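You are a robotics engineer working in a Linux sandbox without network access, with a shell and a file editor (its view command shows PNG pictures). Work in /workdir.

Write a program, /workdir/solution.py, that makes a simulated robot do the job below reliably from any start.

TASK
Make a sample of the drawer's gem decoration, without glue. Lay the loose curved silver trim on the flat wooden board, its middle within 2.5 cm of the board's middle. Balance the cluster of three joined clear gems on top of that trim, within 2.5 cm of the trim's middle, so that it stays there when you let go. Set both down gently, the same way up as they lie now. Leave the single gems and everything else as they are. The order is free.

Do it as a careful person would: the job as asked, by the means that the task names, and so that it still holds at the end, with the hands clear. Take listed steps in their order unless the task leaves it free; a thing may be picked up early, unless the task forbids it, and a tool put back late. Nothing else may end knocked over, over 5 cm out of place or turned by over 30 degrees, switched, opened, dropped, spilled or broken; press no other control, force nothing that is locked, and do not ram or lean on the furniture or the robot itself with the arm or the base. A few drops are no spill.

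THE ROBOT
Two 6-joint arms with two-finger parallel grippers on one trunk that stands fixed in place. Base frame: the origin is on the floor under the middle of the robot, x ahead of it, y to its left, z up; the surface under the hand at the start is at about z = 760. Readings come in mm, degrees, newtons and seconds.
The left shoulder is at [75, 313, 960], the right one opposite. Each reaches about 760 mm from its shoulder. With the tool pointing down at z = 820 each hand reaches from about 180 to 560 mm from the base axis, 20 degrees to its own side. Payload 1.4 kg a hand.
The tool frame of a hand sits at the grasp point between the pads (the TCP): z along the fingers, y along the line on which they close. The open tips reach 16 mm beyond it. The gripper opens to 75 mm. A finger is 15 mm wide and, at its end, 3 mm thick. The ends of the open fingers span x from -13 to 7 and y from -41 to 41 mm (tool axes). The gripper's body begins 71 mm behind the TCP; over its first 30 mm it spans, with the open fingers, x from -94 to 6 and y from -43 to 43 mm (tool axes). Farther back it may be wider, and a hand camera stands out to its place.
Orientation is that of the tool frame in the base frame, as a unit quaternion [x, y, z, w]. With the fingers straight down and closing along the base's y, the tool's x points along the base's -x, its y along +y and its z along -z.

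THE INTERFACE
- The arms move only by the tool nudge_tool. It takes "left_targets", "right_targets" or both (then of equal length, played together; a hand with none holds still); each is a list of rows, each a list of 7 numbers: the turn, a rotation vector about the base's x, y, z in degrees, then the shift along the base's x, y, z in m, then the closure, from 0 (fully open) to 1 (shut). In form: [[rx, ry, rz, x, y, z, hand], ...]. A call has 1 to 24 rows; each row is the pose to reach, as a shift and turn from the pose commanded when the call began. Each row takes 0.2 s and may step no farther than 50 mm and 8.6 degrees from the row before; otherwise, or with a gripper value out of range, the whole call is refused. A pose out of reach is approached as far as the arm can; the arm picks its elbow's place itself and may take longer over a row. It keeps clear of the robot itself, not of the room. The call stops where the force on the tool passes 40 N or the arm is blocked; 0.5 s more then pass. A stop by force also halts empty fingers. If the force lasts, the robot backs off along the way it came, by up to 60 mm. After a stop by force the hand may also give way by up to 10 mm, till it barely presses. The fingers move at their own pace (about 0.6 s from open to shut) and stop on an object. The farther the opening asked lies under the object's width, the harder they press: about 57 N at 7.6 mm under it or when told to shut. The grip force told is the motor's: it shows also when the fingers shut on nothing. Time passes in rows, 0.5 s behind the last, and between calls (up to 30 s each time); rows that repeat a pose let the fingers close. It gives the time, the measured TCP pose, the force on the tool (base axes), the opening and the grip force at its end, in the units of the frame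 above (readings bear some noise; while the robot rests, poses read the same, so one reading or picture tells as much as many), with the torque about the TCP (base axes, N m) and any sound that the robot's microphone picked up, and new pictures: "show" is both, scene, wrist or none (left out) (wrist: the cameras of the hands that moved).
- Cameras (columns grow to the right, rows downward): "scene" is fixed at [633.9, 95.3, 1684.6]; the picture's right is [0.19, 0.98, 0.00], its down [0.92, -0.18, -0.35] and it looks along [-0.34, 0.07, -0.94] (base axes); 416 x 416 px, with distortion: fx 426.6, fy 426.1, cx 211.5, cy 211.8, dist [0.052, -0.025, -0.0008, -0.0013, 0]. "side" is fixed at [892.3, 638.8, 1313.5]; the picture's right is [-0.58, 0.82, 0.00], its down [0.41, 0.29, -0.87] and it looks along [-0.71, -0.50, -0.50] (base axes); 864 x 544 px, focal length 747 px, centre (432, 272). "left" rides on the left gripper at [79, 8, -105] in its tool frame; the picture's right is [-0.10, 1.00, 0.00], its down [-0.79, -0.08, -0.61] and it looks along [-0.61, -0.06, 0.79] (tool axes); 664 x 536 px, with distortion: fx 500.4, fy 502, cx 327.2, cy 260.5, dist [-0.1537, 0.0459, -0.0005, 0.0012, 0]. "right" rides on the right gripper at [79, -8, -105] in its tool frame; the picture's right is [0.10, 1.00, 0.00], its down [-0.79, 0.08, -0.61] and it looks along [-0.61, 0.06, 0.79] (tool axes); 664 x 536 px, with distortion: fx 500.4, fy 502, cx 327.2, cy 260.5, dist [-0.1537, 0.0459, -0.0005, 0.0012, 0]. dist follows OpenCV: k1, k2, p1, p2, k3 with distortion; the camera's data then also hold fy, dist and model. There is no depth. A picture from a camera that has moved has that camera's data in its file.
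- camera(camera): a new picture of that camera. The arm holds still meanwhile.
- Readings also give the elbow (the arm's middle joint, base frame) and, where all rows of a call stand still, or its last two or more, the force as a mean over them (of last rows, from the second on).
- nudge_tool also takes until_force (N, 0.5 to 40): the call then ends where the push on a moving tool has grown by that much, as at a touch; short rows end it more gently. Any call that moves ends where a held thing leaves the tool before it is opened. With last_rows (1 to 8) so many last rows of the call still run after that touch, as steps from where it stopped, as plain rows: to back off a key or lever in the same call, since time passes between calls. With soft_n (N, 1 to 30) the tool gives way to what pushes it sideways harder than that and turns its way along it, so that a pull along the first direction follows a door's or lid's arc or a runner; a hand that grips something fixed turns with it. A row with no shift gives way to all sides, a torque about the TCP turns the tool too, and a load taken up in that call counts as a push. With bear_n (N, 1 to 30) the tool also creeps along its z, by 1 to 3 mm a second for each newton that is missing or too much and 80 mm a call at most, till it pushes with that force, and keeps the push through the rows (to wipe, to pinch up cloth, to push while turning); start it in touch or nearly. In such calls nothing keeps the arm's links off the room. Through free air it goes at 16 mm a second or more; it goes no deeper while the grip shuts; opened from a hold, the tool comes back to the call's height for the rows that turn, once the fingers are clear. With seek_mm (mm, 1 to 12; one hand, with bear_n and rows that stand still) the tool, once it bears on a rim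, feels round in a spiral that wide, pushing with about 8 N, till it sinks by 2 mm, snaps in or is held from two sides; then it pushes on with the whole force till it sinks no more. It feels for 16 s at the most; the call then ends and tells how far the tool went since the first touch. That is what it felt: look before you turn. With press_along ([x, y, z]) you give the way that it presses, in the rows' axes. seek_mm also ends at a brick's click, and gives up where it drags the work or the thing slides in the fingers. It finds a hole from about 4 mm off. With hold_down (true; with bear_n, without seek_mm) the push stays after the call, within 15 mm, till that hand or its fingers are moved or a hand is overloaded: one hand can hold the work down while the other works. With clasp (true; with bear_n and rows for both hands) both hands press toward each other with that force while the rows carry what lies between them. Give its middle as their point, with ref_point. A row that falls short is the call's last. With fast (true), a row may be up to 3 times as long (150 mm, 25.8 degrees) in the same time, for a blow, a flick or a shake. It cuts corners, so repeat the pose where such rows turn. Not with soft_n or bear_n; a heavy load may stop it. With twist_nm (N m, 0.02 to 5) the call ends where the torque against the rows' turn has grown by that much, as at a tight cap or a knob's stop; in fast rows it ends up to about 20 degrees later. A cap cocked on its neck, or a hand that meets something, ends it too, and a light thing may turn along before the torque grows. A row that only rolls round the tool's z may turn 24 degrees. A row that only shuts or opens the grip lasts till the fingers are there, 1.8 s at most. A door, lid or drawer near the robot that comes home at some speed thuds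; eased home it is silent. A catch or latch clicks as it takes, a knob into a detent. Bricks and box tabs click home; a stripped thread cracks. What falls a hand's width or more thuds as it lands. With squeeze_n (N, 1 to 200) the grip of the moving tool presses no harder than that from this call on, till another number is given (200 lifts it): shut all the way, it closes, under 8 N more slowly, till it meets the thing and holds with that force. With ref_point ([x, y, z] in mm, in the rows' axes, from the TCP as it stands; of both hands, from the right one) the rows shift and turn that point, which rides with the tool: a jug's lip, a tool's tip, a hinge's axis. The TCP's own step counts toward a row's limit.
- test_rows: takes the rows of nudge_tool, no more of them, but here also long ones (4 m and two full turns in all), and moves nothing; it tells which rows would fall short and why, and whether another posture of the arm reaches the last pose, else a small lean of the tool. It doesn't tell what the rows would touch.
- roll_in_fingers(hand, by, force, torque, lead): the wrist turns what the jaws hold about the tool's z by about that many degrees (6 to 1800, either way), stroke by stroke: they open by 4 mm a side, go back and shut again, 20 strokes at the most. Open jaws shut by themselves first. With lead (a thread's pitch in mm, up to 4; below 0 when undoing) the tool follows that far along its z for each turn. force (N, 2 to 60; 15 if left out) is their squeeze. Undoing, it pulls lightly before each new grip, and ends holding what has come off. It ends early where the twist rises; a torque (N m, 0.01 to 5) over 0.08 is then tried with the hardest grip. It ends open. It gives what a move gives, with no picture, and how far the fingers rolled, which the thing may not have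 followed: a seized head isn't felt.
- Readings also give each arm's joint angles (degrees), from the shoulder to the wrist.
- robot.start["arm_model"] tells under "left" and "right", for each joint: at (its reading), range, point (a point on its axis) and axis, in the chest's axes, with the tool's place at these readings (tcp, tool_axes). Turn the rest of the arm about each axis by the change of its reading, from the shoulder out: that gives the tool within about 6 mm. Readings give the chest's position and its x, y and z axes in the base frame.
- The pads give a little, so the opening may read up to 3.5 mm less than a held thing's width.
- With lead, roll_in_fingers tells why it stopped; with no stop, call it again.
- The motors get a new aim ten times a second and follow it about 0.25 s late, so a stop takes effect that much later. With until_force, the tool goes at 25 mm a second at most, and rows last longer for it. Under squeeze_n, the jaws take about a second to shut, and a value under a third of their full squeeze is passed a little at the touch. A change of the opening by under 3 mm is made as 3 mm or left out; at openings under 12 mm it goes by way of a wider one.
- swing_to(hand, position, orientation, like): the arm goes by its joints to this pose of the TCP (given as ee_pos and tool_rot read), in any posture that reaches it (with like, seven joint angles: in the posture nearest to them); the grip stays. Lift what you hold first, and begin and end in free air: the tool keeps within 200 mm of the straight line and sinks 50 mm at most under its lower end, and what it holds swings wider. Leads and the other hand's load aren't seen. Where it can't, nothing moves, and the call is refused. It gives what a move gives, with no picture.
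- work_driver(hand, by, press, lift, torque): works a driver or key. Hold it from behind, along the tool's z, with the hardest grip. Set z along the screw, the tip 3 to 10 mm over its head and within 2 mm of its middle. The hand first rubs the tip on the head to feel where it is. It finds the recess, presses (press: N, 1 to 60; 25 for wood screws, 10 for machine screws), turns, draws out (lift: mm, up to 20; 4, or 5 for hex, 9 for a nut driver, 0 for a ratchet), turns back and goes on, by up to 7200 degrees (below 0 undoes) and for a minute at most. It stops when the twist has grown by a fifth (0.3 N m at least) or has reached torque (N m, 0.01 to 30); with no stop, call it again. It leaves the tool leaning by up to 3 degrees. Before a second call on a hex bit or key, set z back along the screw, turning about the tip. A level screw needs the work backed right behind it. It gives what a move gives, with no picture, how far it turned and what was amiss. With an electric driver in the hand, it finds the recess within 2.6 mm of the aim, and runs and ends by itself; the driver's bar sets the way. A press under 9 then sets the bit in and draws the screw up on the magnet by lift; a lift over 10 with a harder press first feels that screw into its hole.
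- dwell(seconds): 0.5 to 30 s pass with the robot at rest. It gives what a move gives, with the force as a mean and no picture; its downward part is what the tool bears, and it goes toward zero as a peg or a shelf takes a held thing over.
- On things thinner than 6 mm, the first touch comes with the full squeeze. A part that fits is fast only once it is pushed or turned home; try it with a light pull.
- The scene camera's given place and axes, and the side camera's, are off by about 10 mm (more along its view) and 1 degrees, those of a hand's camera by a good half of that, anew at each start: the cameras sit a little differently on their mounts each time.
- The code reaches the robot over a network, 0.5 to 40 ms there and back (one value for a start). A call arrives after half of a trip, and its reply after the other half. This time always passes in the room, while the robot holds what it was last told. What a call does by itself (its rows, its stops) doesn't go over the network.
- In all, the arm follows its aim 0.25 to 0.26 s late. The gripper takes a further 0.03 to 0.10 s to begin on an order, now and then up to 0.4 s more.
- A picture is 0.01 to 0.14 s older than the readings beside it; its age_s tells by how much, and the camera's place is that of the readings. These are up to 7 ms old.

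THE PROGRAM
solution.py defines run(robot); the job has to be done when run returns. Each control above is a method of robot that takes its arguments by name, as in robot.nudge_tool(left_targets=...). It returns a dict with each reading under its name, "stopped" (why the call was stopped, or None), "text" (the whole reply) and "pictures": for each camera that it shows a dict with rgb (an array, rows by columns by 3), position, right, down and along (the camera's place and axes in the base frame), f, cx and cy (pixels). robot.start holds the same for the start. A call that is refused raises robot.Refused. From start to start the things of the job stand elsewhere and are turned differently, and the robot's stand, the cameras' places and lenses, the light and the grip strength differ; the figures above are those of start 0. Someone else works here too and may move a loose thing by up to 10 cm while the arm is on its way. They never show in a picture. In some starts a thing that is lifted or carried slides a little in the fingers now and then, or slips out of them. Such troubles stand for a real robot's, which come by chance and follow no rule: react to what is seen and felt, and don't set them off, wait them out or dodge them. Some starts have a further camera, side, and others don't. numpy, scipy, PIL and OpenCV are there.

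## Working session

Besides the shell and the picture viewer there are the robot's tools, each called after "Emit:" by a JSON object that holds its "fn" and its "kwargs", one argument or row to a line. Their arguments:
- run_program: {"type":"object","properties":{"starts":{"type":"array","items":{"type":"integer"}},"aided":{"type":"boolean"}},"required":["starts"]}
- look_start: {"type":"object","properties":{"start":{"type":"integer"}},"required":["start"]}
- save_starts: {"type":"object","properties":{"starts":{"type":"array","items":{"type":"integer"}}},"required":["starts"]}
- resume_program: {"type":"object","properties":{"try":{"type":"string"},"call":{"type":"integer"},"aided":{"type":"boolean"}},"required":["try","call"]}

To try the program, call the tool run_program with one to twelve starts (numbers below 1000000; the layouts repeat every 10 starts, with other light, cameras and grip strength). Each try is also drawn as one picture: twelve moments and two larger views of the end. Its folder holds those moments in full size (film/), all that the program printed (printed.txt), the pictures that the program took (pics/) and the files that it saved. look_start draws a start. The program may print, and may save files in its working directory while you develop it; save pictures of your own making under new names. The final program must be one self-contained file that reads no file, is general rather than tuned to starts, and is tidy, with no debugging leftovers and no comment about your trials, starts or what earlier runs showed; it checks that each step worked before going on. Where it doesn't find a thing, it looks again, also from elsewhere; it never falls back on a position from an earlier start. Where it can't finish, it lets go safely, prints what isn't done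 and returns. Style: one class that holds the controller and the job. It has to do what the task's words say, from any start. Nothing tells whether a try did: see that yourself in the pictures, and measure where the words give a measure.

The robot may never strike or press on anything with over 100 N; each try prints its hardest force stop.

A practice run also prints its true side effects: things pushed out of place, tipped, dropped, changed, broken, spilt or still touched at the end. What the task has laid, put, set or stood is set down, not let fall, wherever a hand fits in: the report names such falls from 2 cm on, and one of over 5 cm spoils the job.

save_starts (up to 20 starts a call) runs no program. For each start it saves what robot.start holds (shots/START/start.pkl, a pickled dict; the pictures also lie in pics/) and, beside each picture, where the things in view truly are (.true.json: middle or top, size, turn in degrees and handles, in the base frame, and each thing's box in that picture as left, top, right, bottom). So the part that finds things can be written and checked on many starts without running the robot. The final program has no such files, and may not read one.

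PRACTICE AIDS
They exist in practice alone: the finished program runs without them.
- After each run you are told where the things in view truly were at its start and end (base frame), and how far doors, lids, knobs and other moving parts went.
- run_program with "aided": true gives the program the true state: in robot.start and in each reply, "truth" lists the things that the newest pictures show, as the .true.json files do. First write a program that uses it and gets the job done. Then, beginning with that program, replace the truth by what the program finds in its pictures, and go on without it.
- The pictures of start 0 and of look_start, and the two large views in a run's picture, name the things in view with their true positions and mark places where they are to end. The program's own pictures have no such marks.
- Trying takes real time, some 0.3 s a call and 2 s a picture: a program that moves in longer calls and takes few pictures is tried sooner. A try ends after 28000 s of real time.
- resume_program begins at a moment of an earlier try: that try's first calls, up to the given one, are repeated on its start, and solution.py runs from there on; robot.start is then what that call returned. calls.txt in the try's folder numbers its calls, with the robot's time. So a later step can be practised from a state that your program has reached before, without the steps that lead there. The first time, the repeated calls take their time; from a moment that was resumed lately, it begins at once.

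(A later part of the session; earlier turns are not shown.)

Emit:
{"fn": "run_program", "kwargs": {
  "starts": [101,102,103,104,105,106,107,108,109,110],
  "aided": false
}}

```text
start 101: the program ran to its end; ended at 414 s after 158 calls; force stops 0; side effects: none; picture: runs/018_start101/film.png
truly, at the start (base frame, mm): silver trim middle [454.0, 16.0, 772.0], turned -90.0 degrees; trial board middle [294.0, 199.0, 764.0], turned 64.0 degrees; gem cluster middle [340.0, -181.0, 763.0], turned -113.0 degrees; glue gun switch middle [605.0, -302.0, 887.0], slid to 0.0 (shut 0.0, open 10.0); clear gem middle [528.0, 413.0, 767.0], turned -137.0 degrees; clear gem middle [549.0, 397.0, 767.0], turned -8.0 degrees; clear gem middle [536.0, 438.0, 767.0], turned 154.0 degrees; clear gem middle [557.0, 421.0, 767.0], turned -133.0 degrees; white dish middle [555.0, 425.0, 773.0], turned -90.0 degrees; glue stick middle [605.0, -352.0, 893.0], turned -90.0 degrees
truly, at the end (base frame, mm): silver trim middle [290.0, 200.0, 781.0], turned -31.0 degrees; trial board middle [294.0, 199.0, 764.0], turned 64.0 degrees; gem cluster middle [292.0, 197.0, 796.0], turned -56.0 degrees; hot glue gun cord middle [446.0, -669.0, 771.0]; glue stick middle [605.0, -352.0, 893.0], turned -90.0 degrees; glue gun switch middle [605.0, -302.0, 887.0], slid to 0.0 (shut 0.0, open 10.0); hot glue gun middle [605.0, -328.0, 832.0], turned 90.0 degrees; glue gun trigger middle [605.0, -330.0, 808.0], slid to -0.0 (shut 0.0, open 14.0); clear gem middle [528.0, 413.0, 767.0], turned -137.0 degrees; clear gem middle [549.0, 397.0, 767.0], turned -8.0 degrees; silicone mat middle [605.0, -300.0, 761.0], turned -90.0 degrees
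truly, parts that move: glue gun switch slides from 0 (shut) to 10 (open) mm: 0 at the start, 0 to 0 on the way, 0 at the end; glue gun trigger slides from 0 (shut) to 14 (open) mm: -0 at the start, -0 to -0 on the way, -0 at the end
Done: the trim lies on the board.
Done: the cluster lies on the trim.

start 102: the program ran to its end; ended at 245 s after 96 calls; force stops 0; side effects: none; picture: runs/018_start102/film.png
truly, at the start (base frame, mm): silver trim middle [503.0, -60.0, 772.0], turned -90.0 degrees; trial board middle [403.0, 164.0, 764.0], turned -6.0 degrees; gem cluster middle [437.0, 3.0, 763.0], turned -83.0 degrees; hot glue gun middle [655.0, -328.0, 832.0], turned 90.0 degrees; silicone mat middle [655.0, -300.0, 761.0], turned -90.0 degrees
truly, at the end (base frame, mm): silver trim middle [403.0, 164.0, 781.0], turned -96.0 degrees; trial board middle [403.0, 164.0, 764.0], turned -6.0 degrees; gem cluster middle [405.0, 158.0, 796.0], turned 55.0 degrees; hot glue gun cord middle [496.0, -669.0, 771.0]
truly, parts that move: glue gun switch slides from 0 (shut) to 10 (open) mm: 0 at the start, 0 to 0 on the way, 0 at the end; glue gun trigger slides from 0 (shut) to 14 (open) mm: -0 at the start, -0 to -0 on the way, -0 at the end
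Done: the trim lies on the board.
Done: the cluster lies on the trim.

start 103: the program ran to its end; ended at 405 s after 159 calls; force stops 0; side effects: none; picture: runs/018_start103/film.png
truly, at the start (base frame, mm): silver trim middle [539.0, 98.0, 772.0], turned -90.0 degrees; trial board middle [375.0, 275.0, 764.0], turned 87.0 degrees; gem cluster middle [447.0, -76.0, 763.0], turned -14.0 degrees
truly, at the end (base frame, mm): silver trim middle [374.0, 274.0, 781.0], turned -5.0 degrees; trial board middle [375.0, 275.0, 764.0], turned 87.0 degrees; gem cluster middle [382.0, 272.0, 796.0], turned 25.0 degrees; hot glue gun plug middle [410.0, -788.0, 930.0], turned -180.0 degrees; hot glue gun cord middle [546.0, -619.0, 771.0]
truly, parts that move: glue gun switch slides from 0 (shut) to 10 (open) mm: 0 at the start, 0 to 0 on the way, 0 at the end
Done: the trim lies on the board.
Done: the cluster lies on the trim.

start 104: the program ran to its end; ended at 487 s after 186 calls; force stops 0; side effects: none; picture: runs/018_start104/film.png
truly, at the start (base frame, mm): silver trim middle [564.0, 30.0, 772.0], turned -90.0 degrees; trial board middle [491.0, 230.0, 764.0], turned -172.0 degrees; gem cluster middle [487.0, -112.0, 763.0], turned 91.0 degrees; glue gun switch middle [705.0, -252.0, 887.0], slid to 0.0 (shut 0.0, open 10.0); glue stick middle [705.0, -302.0, 893.0], turned -90.0 degrees; hot glue gun middle [705.0, -278.0, 832.0], turned 90.0 degrees; glue gun trigger middle [705.0, -280.0, 808.0], slid to -0.0 (shut 0.0, open 14.0); silicone mat middle [705.0, -250.0, 761.0], turned -90.0 degrees; clear gem middle [628.0, 463.0, 767.0], turned -137.0 degrees; clear gem middle [636.0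, 488.0, 767.0], turned 154.0 degrees; clear gem middle [657.0, 471.0, 767.0], turned -133.0 degrees; white dish middle [655.0, 475.0, 773.0], turned -90.0 degrees
truly, at the end (base frame, mm): silver trim middle [494.0, 230.0, 781.0], turned -82.0 degrees; trial board middle [491.0, 230.0, 764.0], turned -172.0 degrees; gem cluster middle [492.0, 227.0, 796.0], turned -112.0 degrees; hot glue gun cord middle [546.0, -619.0, 771.0]
truly, parts that move: glue gun switch slides from 0 (shut) to 10 (open) mm: 0 at the start, 0 to 0 on the way, 0 at the end; glue gun trigger slides from 0 (shut) to 14 (open) mm: -0 at the start, -0 to -0 on the way, -0 at the end
Done: the trim lies on the board.
Done: the cluster lies on the trim.

start 105: the program ran to its end; ended at 326 s after 114 calls; force stops 0; side effects: none; picture: runs/018_start105/film.png
truly, at the start (base frame, mm): silver trim middle [451.0, 78.0, 772.0], turned -90.0 degrees; trial board middle [283.0, 131.0, 764.0], turned 78.0 degrees; gem cluster middle [373.0, -145.0, 763.0], turned 18.0 degrees; hot glue gun middle [605.0, -328.0, 832.0], turned 90.0 degrees; silicone mat middle [605.0, -300.0, 761.0], turned -90.0 degrees; clear gem middle [528.0, 413.0, 767.0], turned -137.0 degrees; clear gem middle [549.0, 397.0, 767.0], turned -8.0 degrees; clear gem middle [536.0, 438.0, 767.0], turned 154.0 degrees; clear gem middle [557.0, 421.0, 767.0], turned -133.0 degrees; white dish middle [555.0, 425.0, 773.0], turned -90.0 degrees; clear gem middle [564.0, 443.0, 767.0], turned -67.0 degrees
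truly, at the end (base frame, mm): silver trim middle [279.0, 132.0, 781.0], turned -16.0 degrees; trial board middle [283.0, 131.0, 764.0], turned 78.0 degrees; gem cluster middle [289.0, 131.0, 796.0], turned 77.0 degrees; hot glue gun cord middle [446.0, -669.0, 771.0]; glue stick middle [605.0, -352.0, 893.0], turned -90.0 degrees; glue gun switch middle [605.0, -302.0, 887.0], slid to 0.0 (shut 0.0, open 10.0); hot glue gun middle [605.0, -328.0, 832.0], turned 90.0 degrees; glue gun trigger middle [605.0, -330.0, 808.0], slid to -0.0 (shut 0.0, open 14.0); clear gem middle [528.0, 413.0, 767.0], turned -137.0 degrees; clear gem middle [549.0, 397.0, 767.0], turned -8.0 degrees
truly, parts that move: glue gun trigger slides from 0 (shut) to 14 (open) mm: -0 at the start, -0 to -0 on the way, -0 at the end; glue gun switch slides from 0 (shut) to 10 (open) mm: 0 at the start, 0 to 0 on the way, 0 at the end
Done: the trim lies on the board.
Done: the cluster lies on the trim.

start 106: the program ran to its end; ended at 245 s after 95 calls; force stops 0; side effects: none; picture: runs/018_start106/film.png
truly, at the start (base frame, mm): silver trim middle [520.0, -49.0, 772.0], turned -90.0 degrees; trial board middle [382.0, 122.0, 764.0], turned 105.0 degrees; gem cluster middle [421.0, -100.0, 763.0], turned -175.0 degrees; hot glue gun middle [705.0, -378.0, 832.0], turned 90.0 degrees; glue gun trigger middle [705.0, -380.0, 808.0], slid to -0.0 (shut 0.0, open 14.0); silicone mat middle [705.0, -350.0, 761.0], turned -90.0 degrees; clear gem middle [628.0, 363.0, 767.0], turned -137.0 degrees
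truly, at the end (base frame, mm): silver trim middle [380.0, 117.0, 781.0], turned 14.0 degrees; trial board middle [382.0, 122.0, 764.0], turned 105.0 degrees; gem cluster middle [388.0, 120.0, 796.0], turned 177.0 degrees
truly, parts that move: glue gun trigger slides from 0 (shut) to 14 (open) mm: -0 at the start, -0 to -0 on the way, -0 at the end
Done: the trim lies on the board.
Done: the cluster lies on the trim.

start 107: the program ran to its end; ended at 249 s after 95 calls; force stops 0; side effects: none; picture: runs/018_start107/film.png
truly, at the start (base frame, mm): silver trim middle [436.0, 126.0, 772.0], turned -90.0 degrees; trial board middle [290.0, 100.0, 764.0], turned -90.0 degrees; gem cluster middle [269.0, -46.0, 763.0], turned 2.0 degrees; clear gem middle [528.0, 413.0, 767.0], turned -137.0 degrees; clear gem middle [536.0, 438.0, 767.0], turned 155.0 degrees; clear gem middle [557.0, 421.0, 767.0], turned -133.0 degrees; white dish middle [555.0, 425.0, 773.0], turned -90.0 degrees; glue gun switch middle [605.0, -302.0, 887.0], slid to 0.0 (shut 0.0, open 10.0); clear gem middle [564.0, 443.0, 767.0], turned -67.0 degrees; hot glue gun middle [605.0, -328.0, 832.0], turned 90.0 degrees; silicone mat middle [605.0, -300.0, 761.0], turned -90.0 degrees
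truly, at the end (base frame, mm): silver trim middle [290.0, 106.0, 781.0], turned 174.0 degrees; trial board middle [290.0, 100.0, 764.0], turned -90.0 degrees; gem cluster middle [281.0, 102.0, 796.0], turned -33.0 degrees; hot glue gun cord middle [446.0, -669.0, 771.0]; glue stick middle [605.0, -352.0, 893.0], turned -90.0 degrees; glue gun switch middle [605.0, -302.0, 887.0], slid to 0.0 (shut 0.0, open 10.0); hot glue gun middle [605.0, -328.0, 832.0], turned 90.0 degrees; glue gun trigger middle [605.0, -330.0, 808.0], slid to -0.0 (shut 0.0, open 14.0)
truly, parts that move: glue gun switch slides from 0 (shut) to 10 (open) mm: 0 at the start, 0 to 0 on the way, 0 at the end; glue gun trigger slides from 0 (shut) to 14 (open) mm: -0 at the start, -0 to -0 on the way, -0 at the end
Done: the trim lies on the board.
Done: the cluster lies on the trim.

start 108: the program ran to its end; ended at 264 s after 97 calls; force stops 0; side effects: none; picture: runs/018_start108/film.png
truly, at the start (base frame, mm): silver trim middle [497.0, -34.0, 772.0], turned -90.0 degrees; trial board middle [367.0, 131.0, 764.0], turned -91.0 degrees; gem cluster middle [308.0, -173.0, 763.0], turned -98.0 degrees; glue stick middle [655.0, -352.0, 893.0], turned -90.0 degrees; hot glue gun middle [655.0, -328.0, 832.0], turned 90.0 degrees; glue gun trigger middle [655.0, -330.0, 808.0], slid to -0.0 (shut 0.0, open 14.0); silicone mat middle [655.0, -300.0, 761.0], turned -90.0 degrees
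truly, at the end (base frame, mm): silver trim middle [365.0, 131.0, 781.0], turned -2.0 degrees; trial board middle [367.0, 131.0, 764.0], turned -91.0 degrees; gem cluster middle [372.0, 129.0, 796.0], turned 69.0 degrees; clear gem middle [578.0, 413.0, 767.0], turned -137.0 degrees; clear gem middle [586.0, 438.0, 767.0], turned 154.0 degrees; clear gem middle [599.0, 397.0, 767.0], turned -8.0 degrees; white dish middle [605.0, 425.0, 773.0], turned -90.0 degrees; black gem middle [582.0, 555.0, 767.0], turned 67.0 degrees; clear gem middle [607.0, 421.0, 767.0], turned -133.0 degrees; glue stick middle [655.0, -352.0, 893.0], turned -90.0 degrees; clear gem middle [614.0, 443.0, 767.0], turned -67.0 degrees; hot glue gun middle [655.0, -328.0, 832.0], turned 90.0 degrees; orange gem middle [580.0, 592.0, 767.0], turned 91.0 degrees
truly, parts that move: glue gun trigger slides from 0 (shut) to 14 (open) mm: -0 at the start, -0 to -0 on the way, -0 at the end
Done: the trim lies on the board.
Done: the cluster lies on the trim.

start 109: the program ran to its end; ended at 330 s after 119 calls; force stops 0; side effects: none; picture: runs/018_start109/film.png
truly, at the start (base frame, mm): silver trim middle [519.0, 124.0, 772.0], turned -90.0 degrees; trial board middle [333.0, 70.0, 764.0], turned 81.0 degrees; gem cluster middle [471.0, -95.0, 763.0], turned 100.0 degrees; clear gem middle [578.0, 413.0, 767.0], turned -137.0 degrees; clear gem middle [599.0, 397.0, 767.0], turned -8.0 degrees; clear gem middle [586.0, 438.0, 767.0], turned 154.0 degrees; white dish middle [605.0, 425.0, 773.0], turned -90.0 degrees; clear gem middle [607.0, 421.0, 767.0], turned -133.0 degrees; clear gem middle [614.0, 443.0, 767.0], turned -67.0 degrees; clear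 gem middle [635.0, 427.0, 767.0], turned -128.0 degrees
truly, at the end (base frame, mm): silver trim middle [333.0, 64.0, 781.0], turned 169.0 degrees; trial board middle [333.0, 70.0, 764.0], turned 81.0 degrees; gem cluster middle [329.0, 69.0, 796.0], turned 140.0 degrees; clear gem middle [578.0, 413.0, 767.0], turned -137.0 degrees; clear gem middle [586.0, 438.0, 767.0], turned 154.0 degrees; clear gem middle [599.0, 397.0, 767.0], turned -8.0 degrees; white dish middle [605.0, 425.0, 773.0], turned -90.0 degrees; clear gem middle [607.0, 421.0, 767.0], turned -133.0 degrees; glue stick middle [655.0, -352.0, 893.0], turned -90.0 degrees
Trouble: the cluster is not where it was seen; looking again.
Done: the trim lies on the board.
Done: the cluster lies on the trim.

start 110: the program ran to its end; ended at 329 s after 127 calls; force stops 0; side effects: none; picture: runs/018_start110/film.png
truly, at the start (base frame, mm): silver trim middle [518.0, 146.0, 772.0], turned -90.0 degrees; trial board middle [346.0, 73.0, 764.0], turned -102.0 degrees; gem cluster middle [385.0, -109.0, 763.0], turned 135.0 degrees; hot glue gun middle [655.0, -328.0, 832.0], turned 90.0 degrees; glue stick middle [655.0, -352.0, 893.0], turned -90.0 degrees; white dish middle [605.0, 425.0, 773.0], turned -90.0 degrees; silicone mat middle [655.0, -300.0, 761.0], turned -90.0 degrees
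truly, at the end (base frame, mm): silver trim middle [346.0, 68.0, 781.0], turned -176.0 degrees; trial board middle [346.0, 73.0, 764.0], turned -102.0 degrees; gem cluster middle [343.0, 68.0, 796.0], turned 153.0 degrees; hot glue gun cord middle [496.0, -669.0, 771.0]
Trouble: stopped in row 7 (left hand): the held thing left the tool; the commanded pose is now the measured one; looking again.
Done: the trim lies on the board.
Done: the cluster lies on the trim.
```

View /workdir/runs/018_start110/film.png

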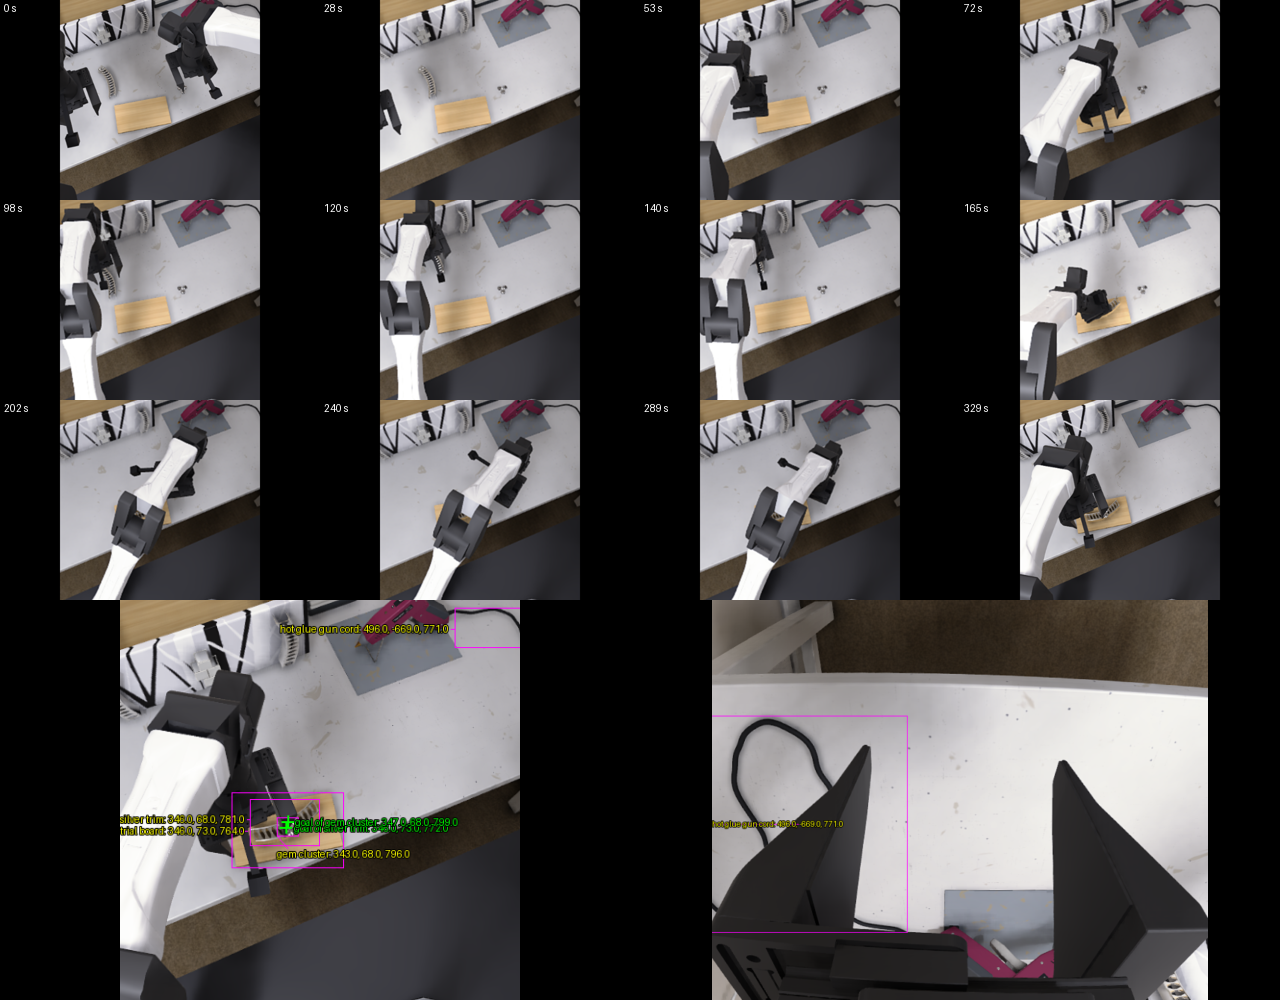

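```bash
cd /workdir; ls runs/018_start110 runs/018_start110/pics | head -50 | tr '\n' ' '; python - <<'EOF'
import cv2,glob,numpy as np
ims=[]
for d in sorted(glob.glob('/workdir/runs/018_*')):
    f=sorted(glob.glob(d+'/pics/*.png'))[-1]; im=cv2.imread(f)[40:380,130:530].copy(); im=cv2.resize(im,None,fx=.75,fy=.75,interpolation=cv2.INTER_AREA); cv2.putText(im,d[-3:],(5,20),0,.7,(0,0,255),2); ims.append(im)
cv2.imwrite('/tmp/s.png',np.vstack([np.hstack(ims[:5]),np.hstack(ims[5:])]))
EOF
```

```text
runs/018_start110: calls.txt film film.png pics printed.txt solution.py  runs/018_start110/pics: 000_left.json 000_left.png 000_right.json 000_right.png 000_scene.json 000_scene.png 000_side.json 000_side.png 005_right.json 005_right.png 014_left.json 014_left.png 018_left.json 018_left.png 022_left.json 022_left.png 025_left.json 025_left.png 028_left.json 028_left.png 031_left.json 031_left.png 035_left.json 035_left.png 039_left.json 039_left.png 044_left.json 044_left.png 047_left.json 047_left.png 051_left.json 051_left.png 063_left.json 063_left.png 083_left.json 083_left.png 087_left.json 087_left.png 090_left.json 090_left.png 113_left.json 
```

View /tmp/s.png

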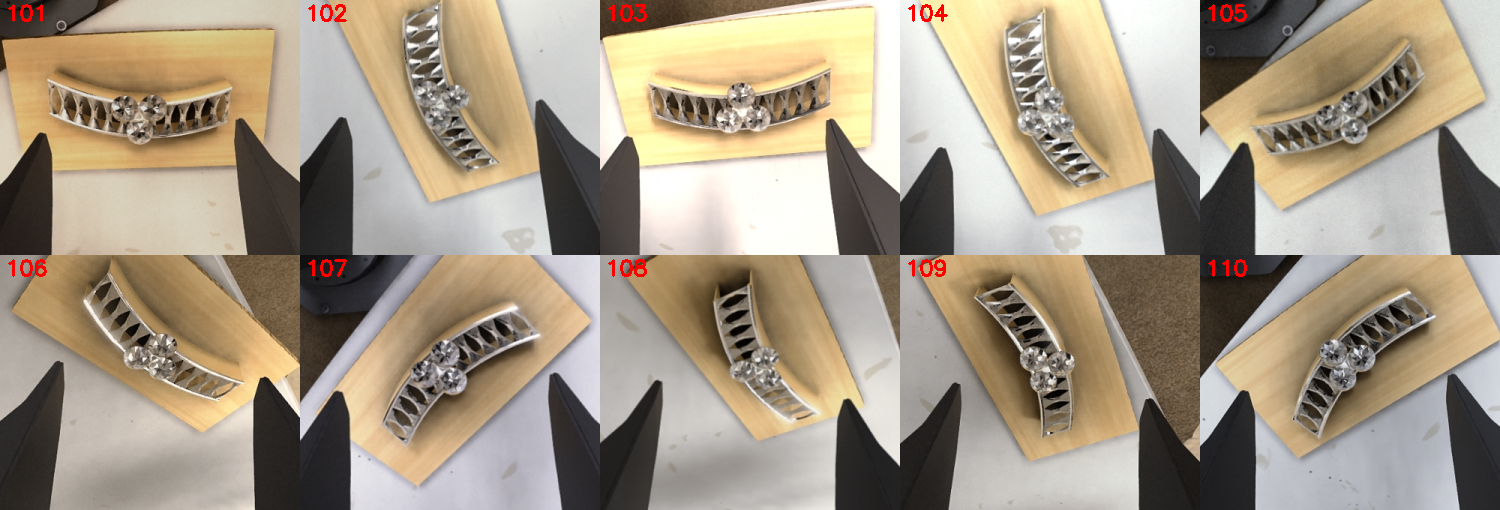

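```bash
cd /workdir && sed -n '38,46p' runs/018_start110/calls.txt | cut -c1-260; python - <<'EOF'
import cv2,glob,numpy as np
P=sorted(glob.glob('/workdir/runs/018_start110/pics/*_left.png')); P=[p for p in P if p[-12:-9] in('035','039','044','047')]
Q=sorted(p for p in glob.glob('/workdir/runs/018_start109/pics/*.png') if int(p.split('/')[-1][:3])>60); print([q.split('/')[-1] for q in Q])
ims=[]
for f in P+Q[-7:-3]:
    im=cv2.resize(cv2.imread(f)[:420],None,fx=.55,fy=.55,interpolation=cv2.INTER_AREA); cv2.putText(im,f.split('start')[1][:3]+':'+f.split('/')[-1][:3],(5,20),0,.6,(0,0,255),2); ims.append(im)
cv2.imwrite('/tmp/s.png',np.vstack([np.hstack(ims[:4]),np.hstack(ims[4:])]))
EOF
```

```text
38 154.5 s nudge_tool
39 156.1 s nudge_tool
40 157.7 s nudge_tool
41 161.3 s nudge_tool
42 165.0 s nudge_tool
43 166.3 s nudge_tool
44 168.2 s nudge_tool
45 169.6 s nudge_tool
46 170.9 s nudge_tool
['069_left.png', '077_right.png', '080_right.png', '082_right.png', '085_right.png', '087_right.png', '091_right.png', '095_right.png', '098_right.png', '104_right.png', '107_right.png', '109_right.png', '127_right.png', '129_right.png', '147_right.png']
```

View /tmp/s.png

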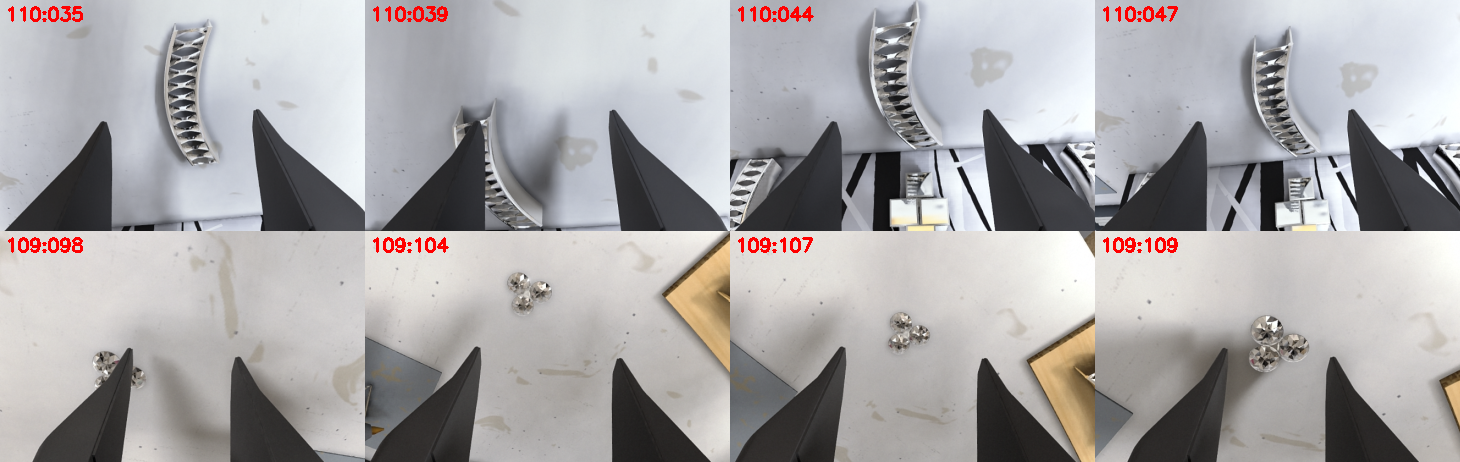

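Emit:
{"fn": "run_program", "kwargs": {
  "starts": [211,322,433,544,655,766,877,988,1099,1200,1314,1423],
  "aided": false
}}

```text
start 211: the program ran to its end; ended at 394 s after 152 calls; force stops 0; side effects: none; picture: runs/019_start211/film.png
truly, at the start (base frame, mm): silver trim middle [454.0, 16.0, 772.0], turned -90.0 degrees; trial board middle [294.0, 199.0, 764.0], turned 64.0 degrees; gem cluster middle [340.0, -181.0, 763.0], turned -113.0 degrees; clear gem middle [528.0, 413.0, 767.0], turned -137.0 degrees; clear gem middle [549.0, 397.0, 767.0], turned -8.0 degrees; clear gem middle [536.0, 438.0, 767.0], turned 154.0 degrees; clear gem middle [557.0, 421.0, 767.0], turned -133.0 degrees; white dish middle [555.0, 425.0, 773.0], turned -90.0 degrees; clear gem middle [564.0, 443.0, 767.0], turned -67.0 degrees; clear gem middle [585.0, 427.0, 767.0], turned -128.0 degrees; hot glue gun middle [605.0, -328.0, 832.0], turned 90.0 degrees; wooden block middle [670.0, 400.0, 772.0], turned -80.0 degrees; silicone mat middle [605.0, -300.0, 761.0], turned -90.0 degrees; black gem middle [532.0, 555.0, 767.0], turned 67.0 degrees; orange gem middle [559.0, 559.0, 767.0], turned -83.0 degrees; blue dish middle [555.0, 575.0, 773.0], turned -90.0 degrees
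truly, at the end (base frame, mm): silver trim middle [287.0, 202.0, 781.0], turned -26.0 degrees; trial board middle [294.0, 199.0, 764.0], turned 64.0 degrees; gem cluster middle [292.0, 197.0, 796.0], turned -54.0 degrees; glue stick middle [605.0, -352.0, 893.0], turned -90.0 degrees; hot glue gun cord middle [446.0, -669.0, 771.0]; glue gun switch middle [605.0, -302.0, 887.0], slid to 0.0 (shut 0.0, open 10.0); hot glue gun middle [605.0, -328.0, 832.0], turned 90.0 degrees; glue gun trigger middle [605.0, -330.0, 808.0], slid to -0.0 (shut 0.0, open 14.0); clear gem middle [528.0, 413.0, 767.0], turned -137.0 degrees; clear gem middle [549.0, 397.0, 767.0], turned -8.0 degrees; silicone mat middle [605.0, -300.0, 761.0], turned -90.0 degrees; clear gem middle [536.0, 438.0, 767.0], turned 154.0 degrees
truly, parts that move: glue gun switch slides from 0 (shut) to 10 (open) mm: 0 at the start, 0 to 0 on the way, 0 at the end; glue gun trigger slides from 0 (shut) to 14 (open) mm: -0 at the start, -0 to -0 on the way, -0 at the end
Done: the trim lies on the board.
Done: the cluster lies on the trim.

start 322: the program ran to its end; ended at 457 s after 190 calls; force stops 0; side effects: none; picture: runs/019_start322/film.png
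truly, at the start (base frame, mm): silver trim middle [503.0, -60.0, 772.0], turned -90.0 degrees; trial board middle [403.0, 164.0, 764.0], turned -6.0 degrees; gem cluster middle [437.0, 3.0, 763.0], turned -83.0 degrees; hot glue gun cord middle [496.0, -669.0, 771.0]; glue stick middle [655.0, -352.0, 893.0], turned -90.0 degrees; glue gun switch middle [655.0, -302.0, 887.0], slid to 0.0 (shut 0.0, open 10.0); hot glue gun middle [655.0, -328.0, 832.0], turned 90.0 degrees; glue gun trigger middle [655.0, -330.0, 808.0], slid to -0.0 (shut 0.0, open 14.0)
truly, at the end (base frame, mm): silver trim middle [408.0, 163.0, 781.0], turned -96.0 degrees; trial board middle [403.0, 164.0, 764.0], turned -6.0 degrees; gem cluster middle [406.0, 158.0, 796.0], turned -127.0 degrees; hot glue gun cord middle [496.0, -669.0, 771.0]; glue stick middle [655.0, -352.0, 893.0], turned -90.0 degrees
truly, parts that move: glue gun switch slides from 0 (shut) to 10 (open) mm: 0 at the start, 0 to 0 on the way, 0 at the end; glue gun trigger slides from 0 (shut) to 14 (open) mm: -0 at the start, -0 to -0 on the way, -0 at the end
Trouble: the hand does not get to where it is sent; looking again.
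Done: the trim lies on the board.
Done: the cluster lies on the trim.

start 433: the program ran to its end; ended at 401 s after 157 calls; force stops 0; side effects: none; picture: runs/019_start433/film.png
truly, at the start (base frame, mm): silver trim middle [539.0, 98.0, 772.0], turned -90.0 degrees; trial board middle [375.0, 275.0, 764.0], turned 87.0 degrees; gem cluster middle [447.0, -76.0, 763.0], turned -14.0 degrees
truly, at the end (base frame, mm): silver trim middle [383.0, 273.0, 781.0], turned -4.0 degrees; trial board middle [375.0, 275.0, 764.0], turned 87.0 degrees; gem cluster middle [394.0, 271.0, 796.0], turned 27.0 degrees; hot glue gun cord middle [546.0, -619.0, 771.0]
truly, parts that move: glue gun switch slides from 0 (shut) to 10 (open) mm: 0 at the start, 0 to 0 on the way, 0 at the end; glue gun trigger slides from 0 (shut) to 14 (open) mm: -0 at the start, -0 to -0 on the way, -0 at the end
Done: the trim lies on the board.
Done: the cluster lies on the trim.

start 544: the program ran to its end; ended at 485 s after 185 calls; force stops 0; side effects: none; picture: runs/019_start544/film.png
truly, at the start (base frame, mm): silver trim middle [564.0, 30.0, 772.0], turned -90.0 degrees; trial board middle [491.0, 230.0, 764.0], turned -172.0 degrees; gem cluster middle [487.0, -112.0, 763.0], turned 91.0 degrees; clear gem middle [628.0, 463.0, 767.0], turned -137.0 degrees; clear gem middle [649.0, 447.0, 767.0], turned -8.0 degrees; hot glue gun middle [705.0, -278.0, 832.0], turned 90.0 degrees
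truly, at the end (base frame, mm): silver trim middle [494.0, 229.0, 781.0], turned -83.0 degrees; trial board middle [491.0, 230.0, 764.0], turned -172.0 degrees; gem cluster middle [491.0, 225.0, 796.0], turned -117.0 degrees; hot glue gun cord middle [546.0, -619.0, 771.0]
truly, parts that move: glue gun trigger slides from 0 (shut) to 14 (open) mm: -0 at the start, -0 to -0 on the way, -0 at the end
Done: the trim lies on the board.
Done: the cluster lies on the trim.

start 655: the program ran to its end; ended at 345 s after 122 calls; force stops 0; side effects: none; picture: runs/019_start655/film.png
truly, at the start (base frame, mm): silver trim middle [451.0, 78.0, 772.0], turned -90.0 degrees; trial board middle [283.0, 131.0, 764.0], turned 78.0 degrees; gem cluster middle [373.0, -145.0, 763.0], turned 18.0 degrees; clear gem middle [528.0, 413.0, 767.0], turned -137.0 degrees; clear gem middle [549.0, 397.0, 767.0], turned -8.0 degrees; clear gem middle [536.0, 438.0, 767.0], turned 154.0 degrees; glue gun switch middle [605.0, -302.0, 887.0], slid to 0.0 (shut 0.0, open 10.0); clear gem middle [557.0, 421.0, 767.0], turned -133.0 degrees; white dish middle [555.0, 425.0, 773.0], turned -90.0 degrees; clear gem middle [564.0, 443.0, 767.0], turned -67.0 degrees; clear gem middle [585.0, 427.0, 767.0], turned -128.0 degrees
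truly, at the end (base frame, mm): silver trim middle [287.0, 130.0, 781.0], turned -17.0 degrees; trial board middle [283.0, 131.0, 764.0], turned 78.0 degrees; gem cluster middle [298.0, 125.0, 796.0], turned 59.0 degrees; glue gun switch middle [605.0, -302.0, 887.0], slid to 0.0 (shut 0.0, open 10.0); white dish middle [555.0, 425.0, 773.0], turned -90.0 degrees; glue stick middle [605.0, -352.0, 893.0], turned -90.0 degrees; hot glue gun middle [605.0, -328.0, 832.0], turned 90.0 degrees; silicone mat middle [605.0, -300.0, 761.0], turned -90.0 degrees
truly, parts that move: glue gun switch slides from 0 (shut) to 10 (open) mm: 0 at the start, 0 to 0 on the way, 0 at the end; glue gun trigger slides from 0 (shut) to 14 (open) mm: -0 at the start, -0 to -0 on the way, -0 at the end
Done: the trim lies on the board.
Done: the cluster lies on the trim.

start 766: the program ran to its end; ended at 340 s after 121 calls; force stops 0; side effects: none; picture: runs/019_start766/film.png
truly, at the start (base frame, mm): silver trim middle [520.0, -49.0, 772.0], turned -90.0 degrees; trial board middle [382.0, 122.0, 764.0], turned 105.0 degrees; gem cluster middle [421.0, -100.0, 763.0], turned -175.0 degrees
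truly, at the end (base frame, mm): silver trim middle [380.0, 120.0, 781.0], turned 14.0 degrees; trial board middle [382.0, 122.0, 764.0], turned 105.0 degrees; gem cluster middle [391.0, 122.0, 796.0], turned 105.0 degrees
truly, parts that move: glue gun trigger slides from 0 (shut) to 14 (open) mm: -0 at the start, -0 to -0 on the way, -0 at the end
Trouble: the cluster is not where it was seen; looking again.
Done: the trim lies on the board.
Done: the cluster lies on the trim.

start 877: the program ran to its end; ended at 239 s after 97 calls; force stops 0; side effects: none; picture: runs/019_start877/film.png
truly, at the start (base frame, mm): silver trim middle [436.0, 126.0, 772.0], turned -90.0 degrees; trial board middle [290.0, 100.0, 764.0], turned -90.0 degrees; gem cluster middle [269.0, -46.0, 763.0], turned 2.0 degrees; white dish middle [555.0, 425.0, 773.0], turned -90.0 degrees; wooden block middle [670.0, 400.0, 772.0], turned -80.0 degrees; blue dish middle [555.0, 575.0, 773.0], turned -90.0 degrees; wooden block middle [710.0, 375.0, 772.0], turned -110.0 degrees; glue gun switch middle [605.0, -302.0, 887.0], slid to 0.0 (shut 0.0, open 10.0); wooden block middle [725.0, 415.0, 772.0], turned -55.0 degrees
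truly, at the end (base frame, mm): silver trim middle [291.0, 100.0, 781.0], turned 176.0 degrees; trial board middle [290.0, 100.0, 764.0], turned -90.0 degrees; gem cluster middle [282.0, 97.0, 796.0], turned -32.0 degrees; hot glue gun cord middle [446.0, -669.0, 771.0]; glue stick middle [605.0, -352.0, 893.0], turned -90.0 degrees; glue gun switch middle [605.0, -302.0, 887.0], slid to 0.0 (shut 0.0, open 10.0); hot glue gun middle [605.0, -328.0, 832.0], turned 90.0 degrees; glue gun trigger middle [605.0, -330.0, 808.0], slid to -0.0 (shut 0.0, open 14.0)
truly, parts that move: glue gun switch slides from 0 (shut) to 10 (open) mm: 0 at the start, 0 to 0 on the way, 0 at the end; glue gun trigger slides from 0 (shut) to 14 (open) mm: -0 at the start, -0 to -0 on the way, -0 at the end
Done: the trim lies on the board.
Done: the cluster lies on the trim.

start 988: the program ran to its end; ended at 275 s after 106 calls; force stops 0; side effects: none; picture: runs/019_start988/film.png
truly, at the start (base frame, mm): silver trim middle [497.0, -34.0, 772.0], turned -90.0 degrees; trial board middle [367.0, 131.0, 764.0], turned -91.0 degrees; gem cluster middle [308.0, -173.0, 763.0], turned -98.0 degrees; glue gun switch middle [655.0, -302.0, 887.0], slid to 0.0 (shut 0.0, open 10.0); glue stick middle [655.0, -352.0, 893.0], turned -90.0 degrees; hot glue gun middle [655.0, -328.0, 832.0], turned 90.0 degrees; glue gun trigger middle [655.0, -330.0, 808.0], slid to -0.0 (shut 0.0, open 14.0); silicone mat middle [655.0, -300.0, 761.0], turned -90.0 degrees; clear gem middle [578.0, 413.0, 767.0], turned -137.0 degrees; clear gem middle [599.0, 397.0, 767.0], turned -8.0 degrees
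truly, at the end (base frame, mm): silver trim middle [365.0, 130.0, 781.0], turned -2.0 degrees; trial board middle [367.0, 131.0, 764.0], turned -91.0 degrees; gem cluster middle [372.0, 131.0, 796.0], turned 178.0 degrees; clear gem middle [578.0, 413.0, 767.0], turned -137.0 degrees; clear gem middle [586.0, 438.0, 767.0], turned 154.0 degrees; glue gun switch middle [655.0, -302.0, 887.0], slid to 0.0 (shut 0.0, open 10.0); clear gem middle [599.0, 397.0, 767.0], turned -8.0 degrees; white dish middle [605.0, 425.0, 773.0], turned -90.0 degrees; clear gem middle [607.0, 421.0, 767.0], turned -133.0 degrees; glue stick middle [655.0, -352.0, 893.0], turned -90.0 degrees; clear gem middle [614.0, 443.0, 767.0], turned -67.0 degrees; hot glue gun middle [655.0, -328.0, 832.0], turned 90.0 degrees
truly, parts that move: glue gun switch slides from 0 (shut) to 10 (open) mm: 0 at the start, 0 to 0 on the way, 0 at the end; glue gun trigger slides from 0 (shut) to 14 (open) mm: -0 at the start, -0 to -0 on the way, -0 at the end
Done: the trim lies on the board.
Done: the cluster lies on the trim.

start 1099: the program ran to its end; ended at 430 s after 148 calls; force stops 0; side effects: none; picture: runs/019_start1099/film.png
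truly, at the start (base frame, mm): silver trim middle [519.0, 124.0, 772.0], turned -90.0 degrees; trial board middle [333.0, 70.0, 764.0], turned 81.0 degrees; gem cluster middle [471.0, -95.0, 763.0], turned 100.0 degrees; clear gem middle [578.0, 413.0, 767.0], turned -137.0 degrees; clear gem middle [599.0, 397.0, 767.0], turned -8.0 degrees; clear gem middle [586.0, 438.0, 767.0], turned 154.0 degrees; clear gem middle [607.0, 421.0, 767.0], turned -133.0 degrees; white dish middle [605.0, 425.0, 773.0], turned -90.0 degrees; clear gem middle [614.0, 443.0, 767.0], turned -67.0 degrees; clear gem middle [635.0, 427.0, 767.0], turned -128.0 degrees
truly, at the end (base frame, mm): silver trim middle [336.0, 72.0, 781.0], turned 168.0 degrees; trial board middle [333.0, 70.0, 764.0], turned 81.0 degrees; gem cluster middle [326.0, 74.0, 796.0], turned -101.0 degrees; clear gem middle [578.0, 413.0, 767.0], turned -137.0 degrees; clear gem middle [586.0, 438.0, 767.0], turned 154.0 degrees; clear gem middle [599.0, 397.0, 767.0], turned -8.0 degrees; white dish middle [605.0, 425.0, 773.0], turned -90.0 degrees; black gem middle [582.0, 555.0, 767.0], turned 67.0 degrees; clear gem middle [607.0, 421.0, 767.0], turned -133.0 degrees; clear gem middle [614.0, 443.0, 767.0], turned -67.0 degrees; orange gem middle [580.0, 592.0, 767.0], turned 91.0 degrees; orange gem middle [609.0, 559.0, 767.0], turned -83.0 degrees; blue dish middle [605.0, 575.0, 773.0], turned -90.0 degrees
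truly, parts that move: glue gun trigger slides from 0 (shut) to 14 (open) mm: -0 at the start, -0 to -0 on the way, -0 at the end; glue gun switch slides from 0 (shut) to 10 (open) mm: 0 at the start, 0 to 0 on the way, 0 at the end
Done: the trim lies on the board.
Done: the cluster lies on the trim.

start 1200: the program ran to its end; ended at 232 s after 90 calls; force stops 0; side effects: none; picture: runs/019_start1200/film.png
truly, at the start (base frame, mm): silver trim middle [518.0, 146.0, 772.0], turned -90.0 degrees; trial board middle [346.0, 73.0, 764.0], turned -102.0 degrees; gem cluster middle [385.0, -109.0, 763.0], turned 135.0 degrees; clear gem middle [578.0, 413.0, 767.0], turned -137.0 degrees; clear gem middle [599.0, 397.0, 767.0], turned -8.0 degrees; clear gem middle [586.0, 438.0, 767.0], turned 154.0 degrees; clear gem middle [607.0, 421.0, 767.0], turned -133.0 degrees; white dish middle [605.0, 425.0, 773.0], turned -90.0 degrees; clear gem middle [614.0, 443.0, 767.0], turned -67.0 degrees; clear gem middle [635.0, 427.0, 767.0], turned -128.0 degrees
truly, at the end (base frame, mm): silver trim middle [348.0, 70.0, 781.0], turned -12.0 degrees; trial board middle [346.0, 73.0, 764.0], turned -102.0 degrees; gem cluster middle [354.0, 71.0, 796.0], turned -161.0 degrees; hot glue gun cord middle [496.0, -669.0, 771.0]
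Done: the trim lies on the board.
Done: the cluster lies on the trim.

start 1314: the program ran to its end; ended at 478 s after 182 calls; force stops 0; side effects: none; picture: runs/019_start1314/film.png
truly, at the start (base frame, mm): silver trim middle [564.0, 30.0, 772.0], turned -90.0 degrees; trial board middle [491.0, 230.0, 764.0], turned -172.0 degrees; gem cluster middle [487.0, -112.0, 763.0], turned 91.0 degrees; glue gun switch middle [705.0, -252.0, 887.0], slid to 0.0 (shut 0.0, open 10.0); clear gem middle [628.0, 463.0, 767.0], turned -137.0 degrees; clear gem middle [649.0, 447.0, 767.0], turned -8.0 degrees; hot glue gun middle [705.0, -278.0, 832.0], turned 90.0 degrees; glue stick middle [705.0, -302.0, 893.0], turned -90.0 degrees
truly, at the end (base frame, mm): silver trim middle [493.0, 230.0, 781.0], turned -82.0 degrees; trial board middle [491.0, 230.0, 764.0], turned -172.0 degrees; gem cluster middle [493.0, 227.0, 796.0], turned -113.0 degrees; hot glue gun cord middle [546.0, -619.0, 771.0]
truly, parts that move: glue gun switch slides from 0 (shut) to 10 (open) mm: 0 at the start, 0 to 0 on the way, 0 at the end; glue gun trigger slides from 0 (shut) to 14 (open) mm: -0 at the start, -0 to -0 on the way, -0 at the end
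Done: the trim lies on the board.
Done: the cluster lies on the trim.

start 1423: the program ran to its end; ended at 386 s after 150 calls; force stops 0; side effects: none; picture: runs/019_start1423/film.png
truly, at the start (base frame, mm): silver trim middle [539.0, 98.0, 772.0], turned -90.0 degrees; trial board middle [375.0, 275.0, 764.0], turned 87.0 degrees; gem cluster middle [447.0, -76.0, 763.0], turned -14.0 degrees; clear gem middle [628.0, 463.0, 767.0], turned -137.0 degrees; glue gun switch middle [705.0, -252.0, 887.0], slid to 0.0 (shut 0.0, open 10.0); clear gem middle [649.0, 447.0, 767.0], turned -8.0 degrees; glue stick middle [705.0, -302.0, 893.0], turned -90.0 degrees; hot glue gun middle [705.0, -278.0, 832.0], turned 90.0 degrees; white dish middle [655.0, 475.0, 773.0], turned -90.0 degrees
truly, at the end (base frame, mm): silver trim middle [377.0, 275.0, 781.0], turned -4.0 degrees; trial board middle [375.0, 275.0, 764.0], turned 87.0 degrees; gem cluster middle [389.0, 272.0, 796.0], turned 26.0 degrees; hot glue gun plug middle [410.0, -788.0, 930.0], turned -180.0 degrees; hot glue gun cord middle [546.0, -619.0, 771.0]
truly, parts that move: glue gun switch slides from 0 (shut) to 10 (open) mm: 0 at the start, 0 to 0 on the way, 0 at the end
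Done: the trim lies on the board.
Done: the cluster lies on the trim.
```

```bash
cd /workdir; python - <<'EOF'
import cv2,glob,numpy as np
def tile(f,t):
    im=cv2.imread(f)[20:400,110:560].copy(); im=cv2.resize(im,None,fx=.56,fy=.56,interpolation=cv2.INTER_AREA); cv2.putText(im,t,(5,20),0,.6,(0,0,255),2); return im
ims=[tile(sorted(glob.glob(d+'/pics/*.png'))[-1],d.split('start')[1]) for d in sorted(glob.glob('/workdir/runs/019_*'))]
P=sorted(p for p in glob.glob('/workdir/runs/018_start110/pics/*.png') if int(p.split('/')[-1][:3])>60); print([p.split('/')[-1] for p in P])
ims+=[tile(p,'110:'+p.split('/')[-1][:3]) for p in P][:12]
while len(ims)%6: ims.append(0*ims[0])
cv2.imwrite('/tmp/s.png',np.vstack([np.hstack(ims[i:i+6]) for i in range(0,len(ims),6)]))
EOF
cat runs/018_start110/printed.txt; cmp solution.py runs/019_start1423/solution.py && echo same
```

```text
['063_left.png', '083_left.png', '087_left.png', '090_left.png', '113_left.png', '117_left.png', '119_left.png', '136_left.png', '138_left.png', '156_left.png']
Trouble: stopped in row 7 (left hand): the held thing left the tool; the commanded pose is now the measured one; looking again.
Done: the trim lies on the board.
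Done: the cluster lies on the trim.
same
```

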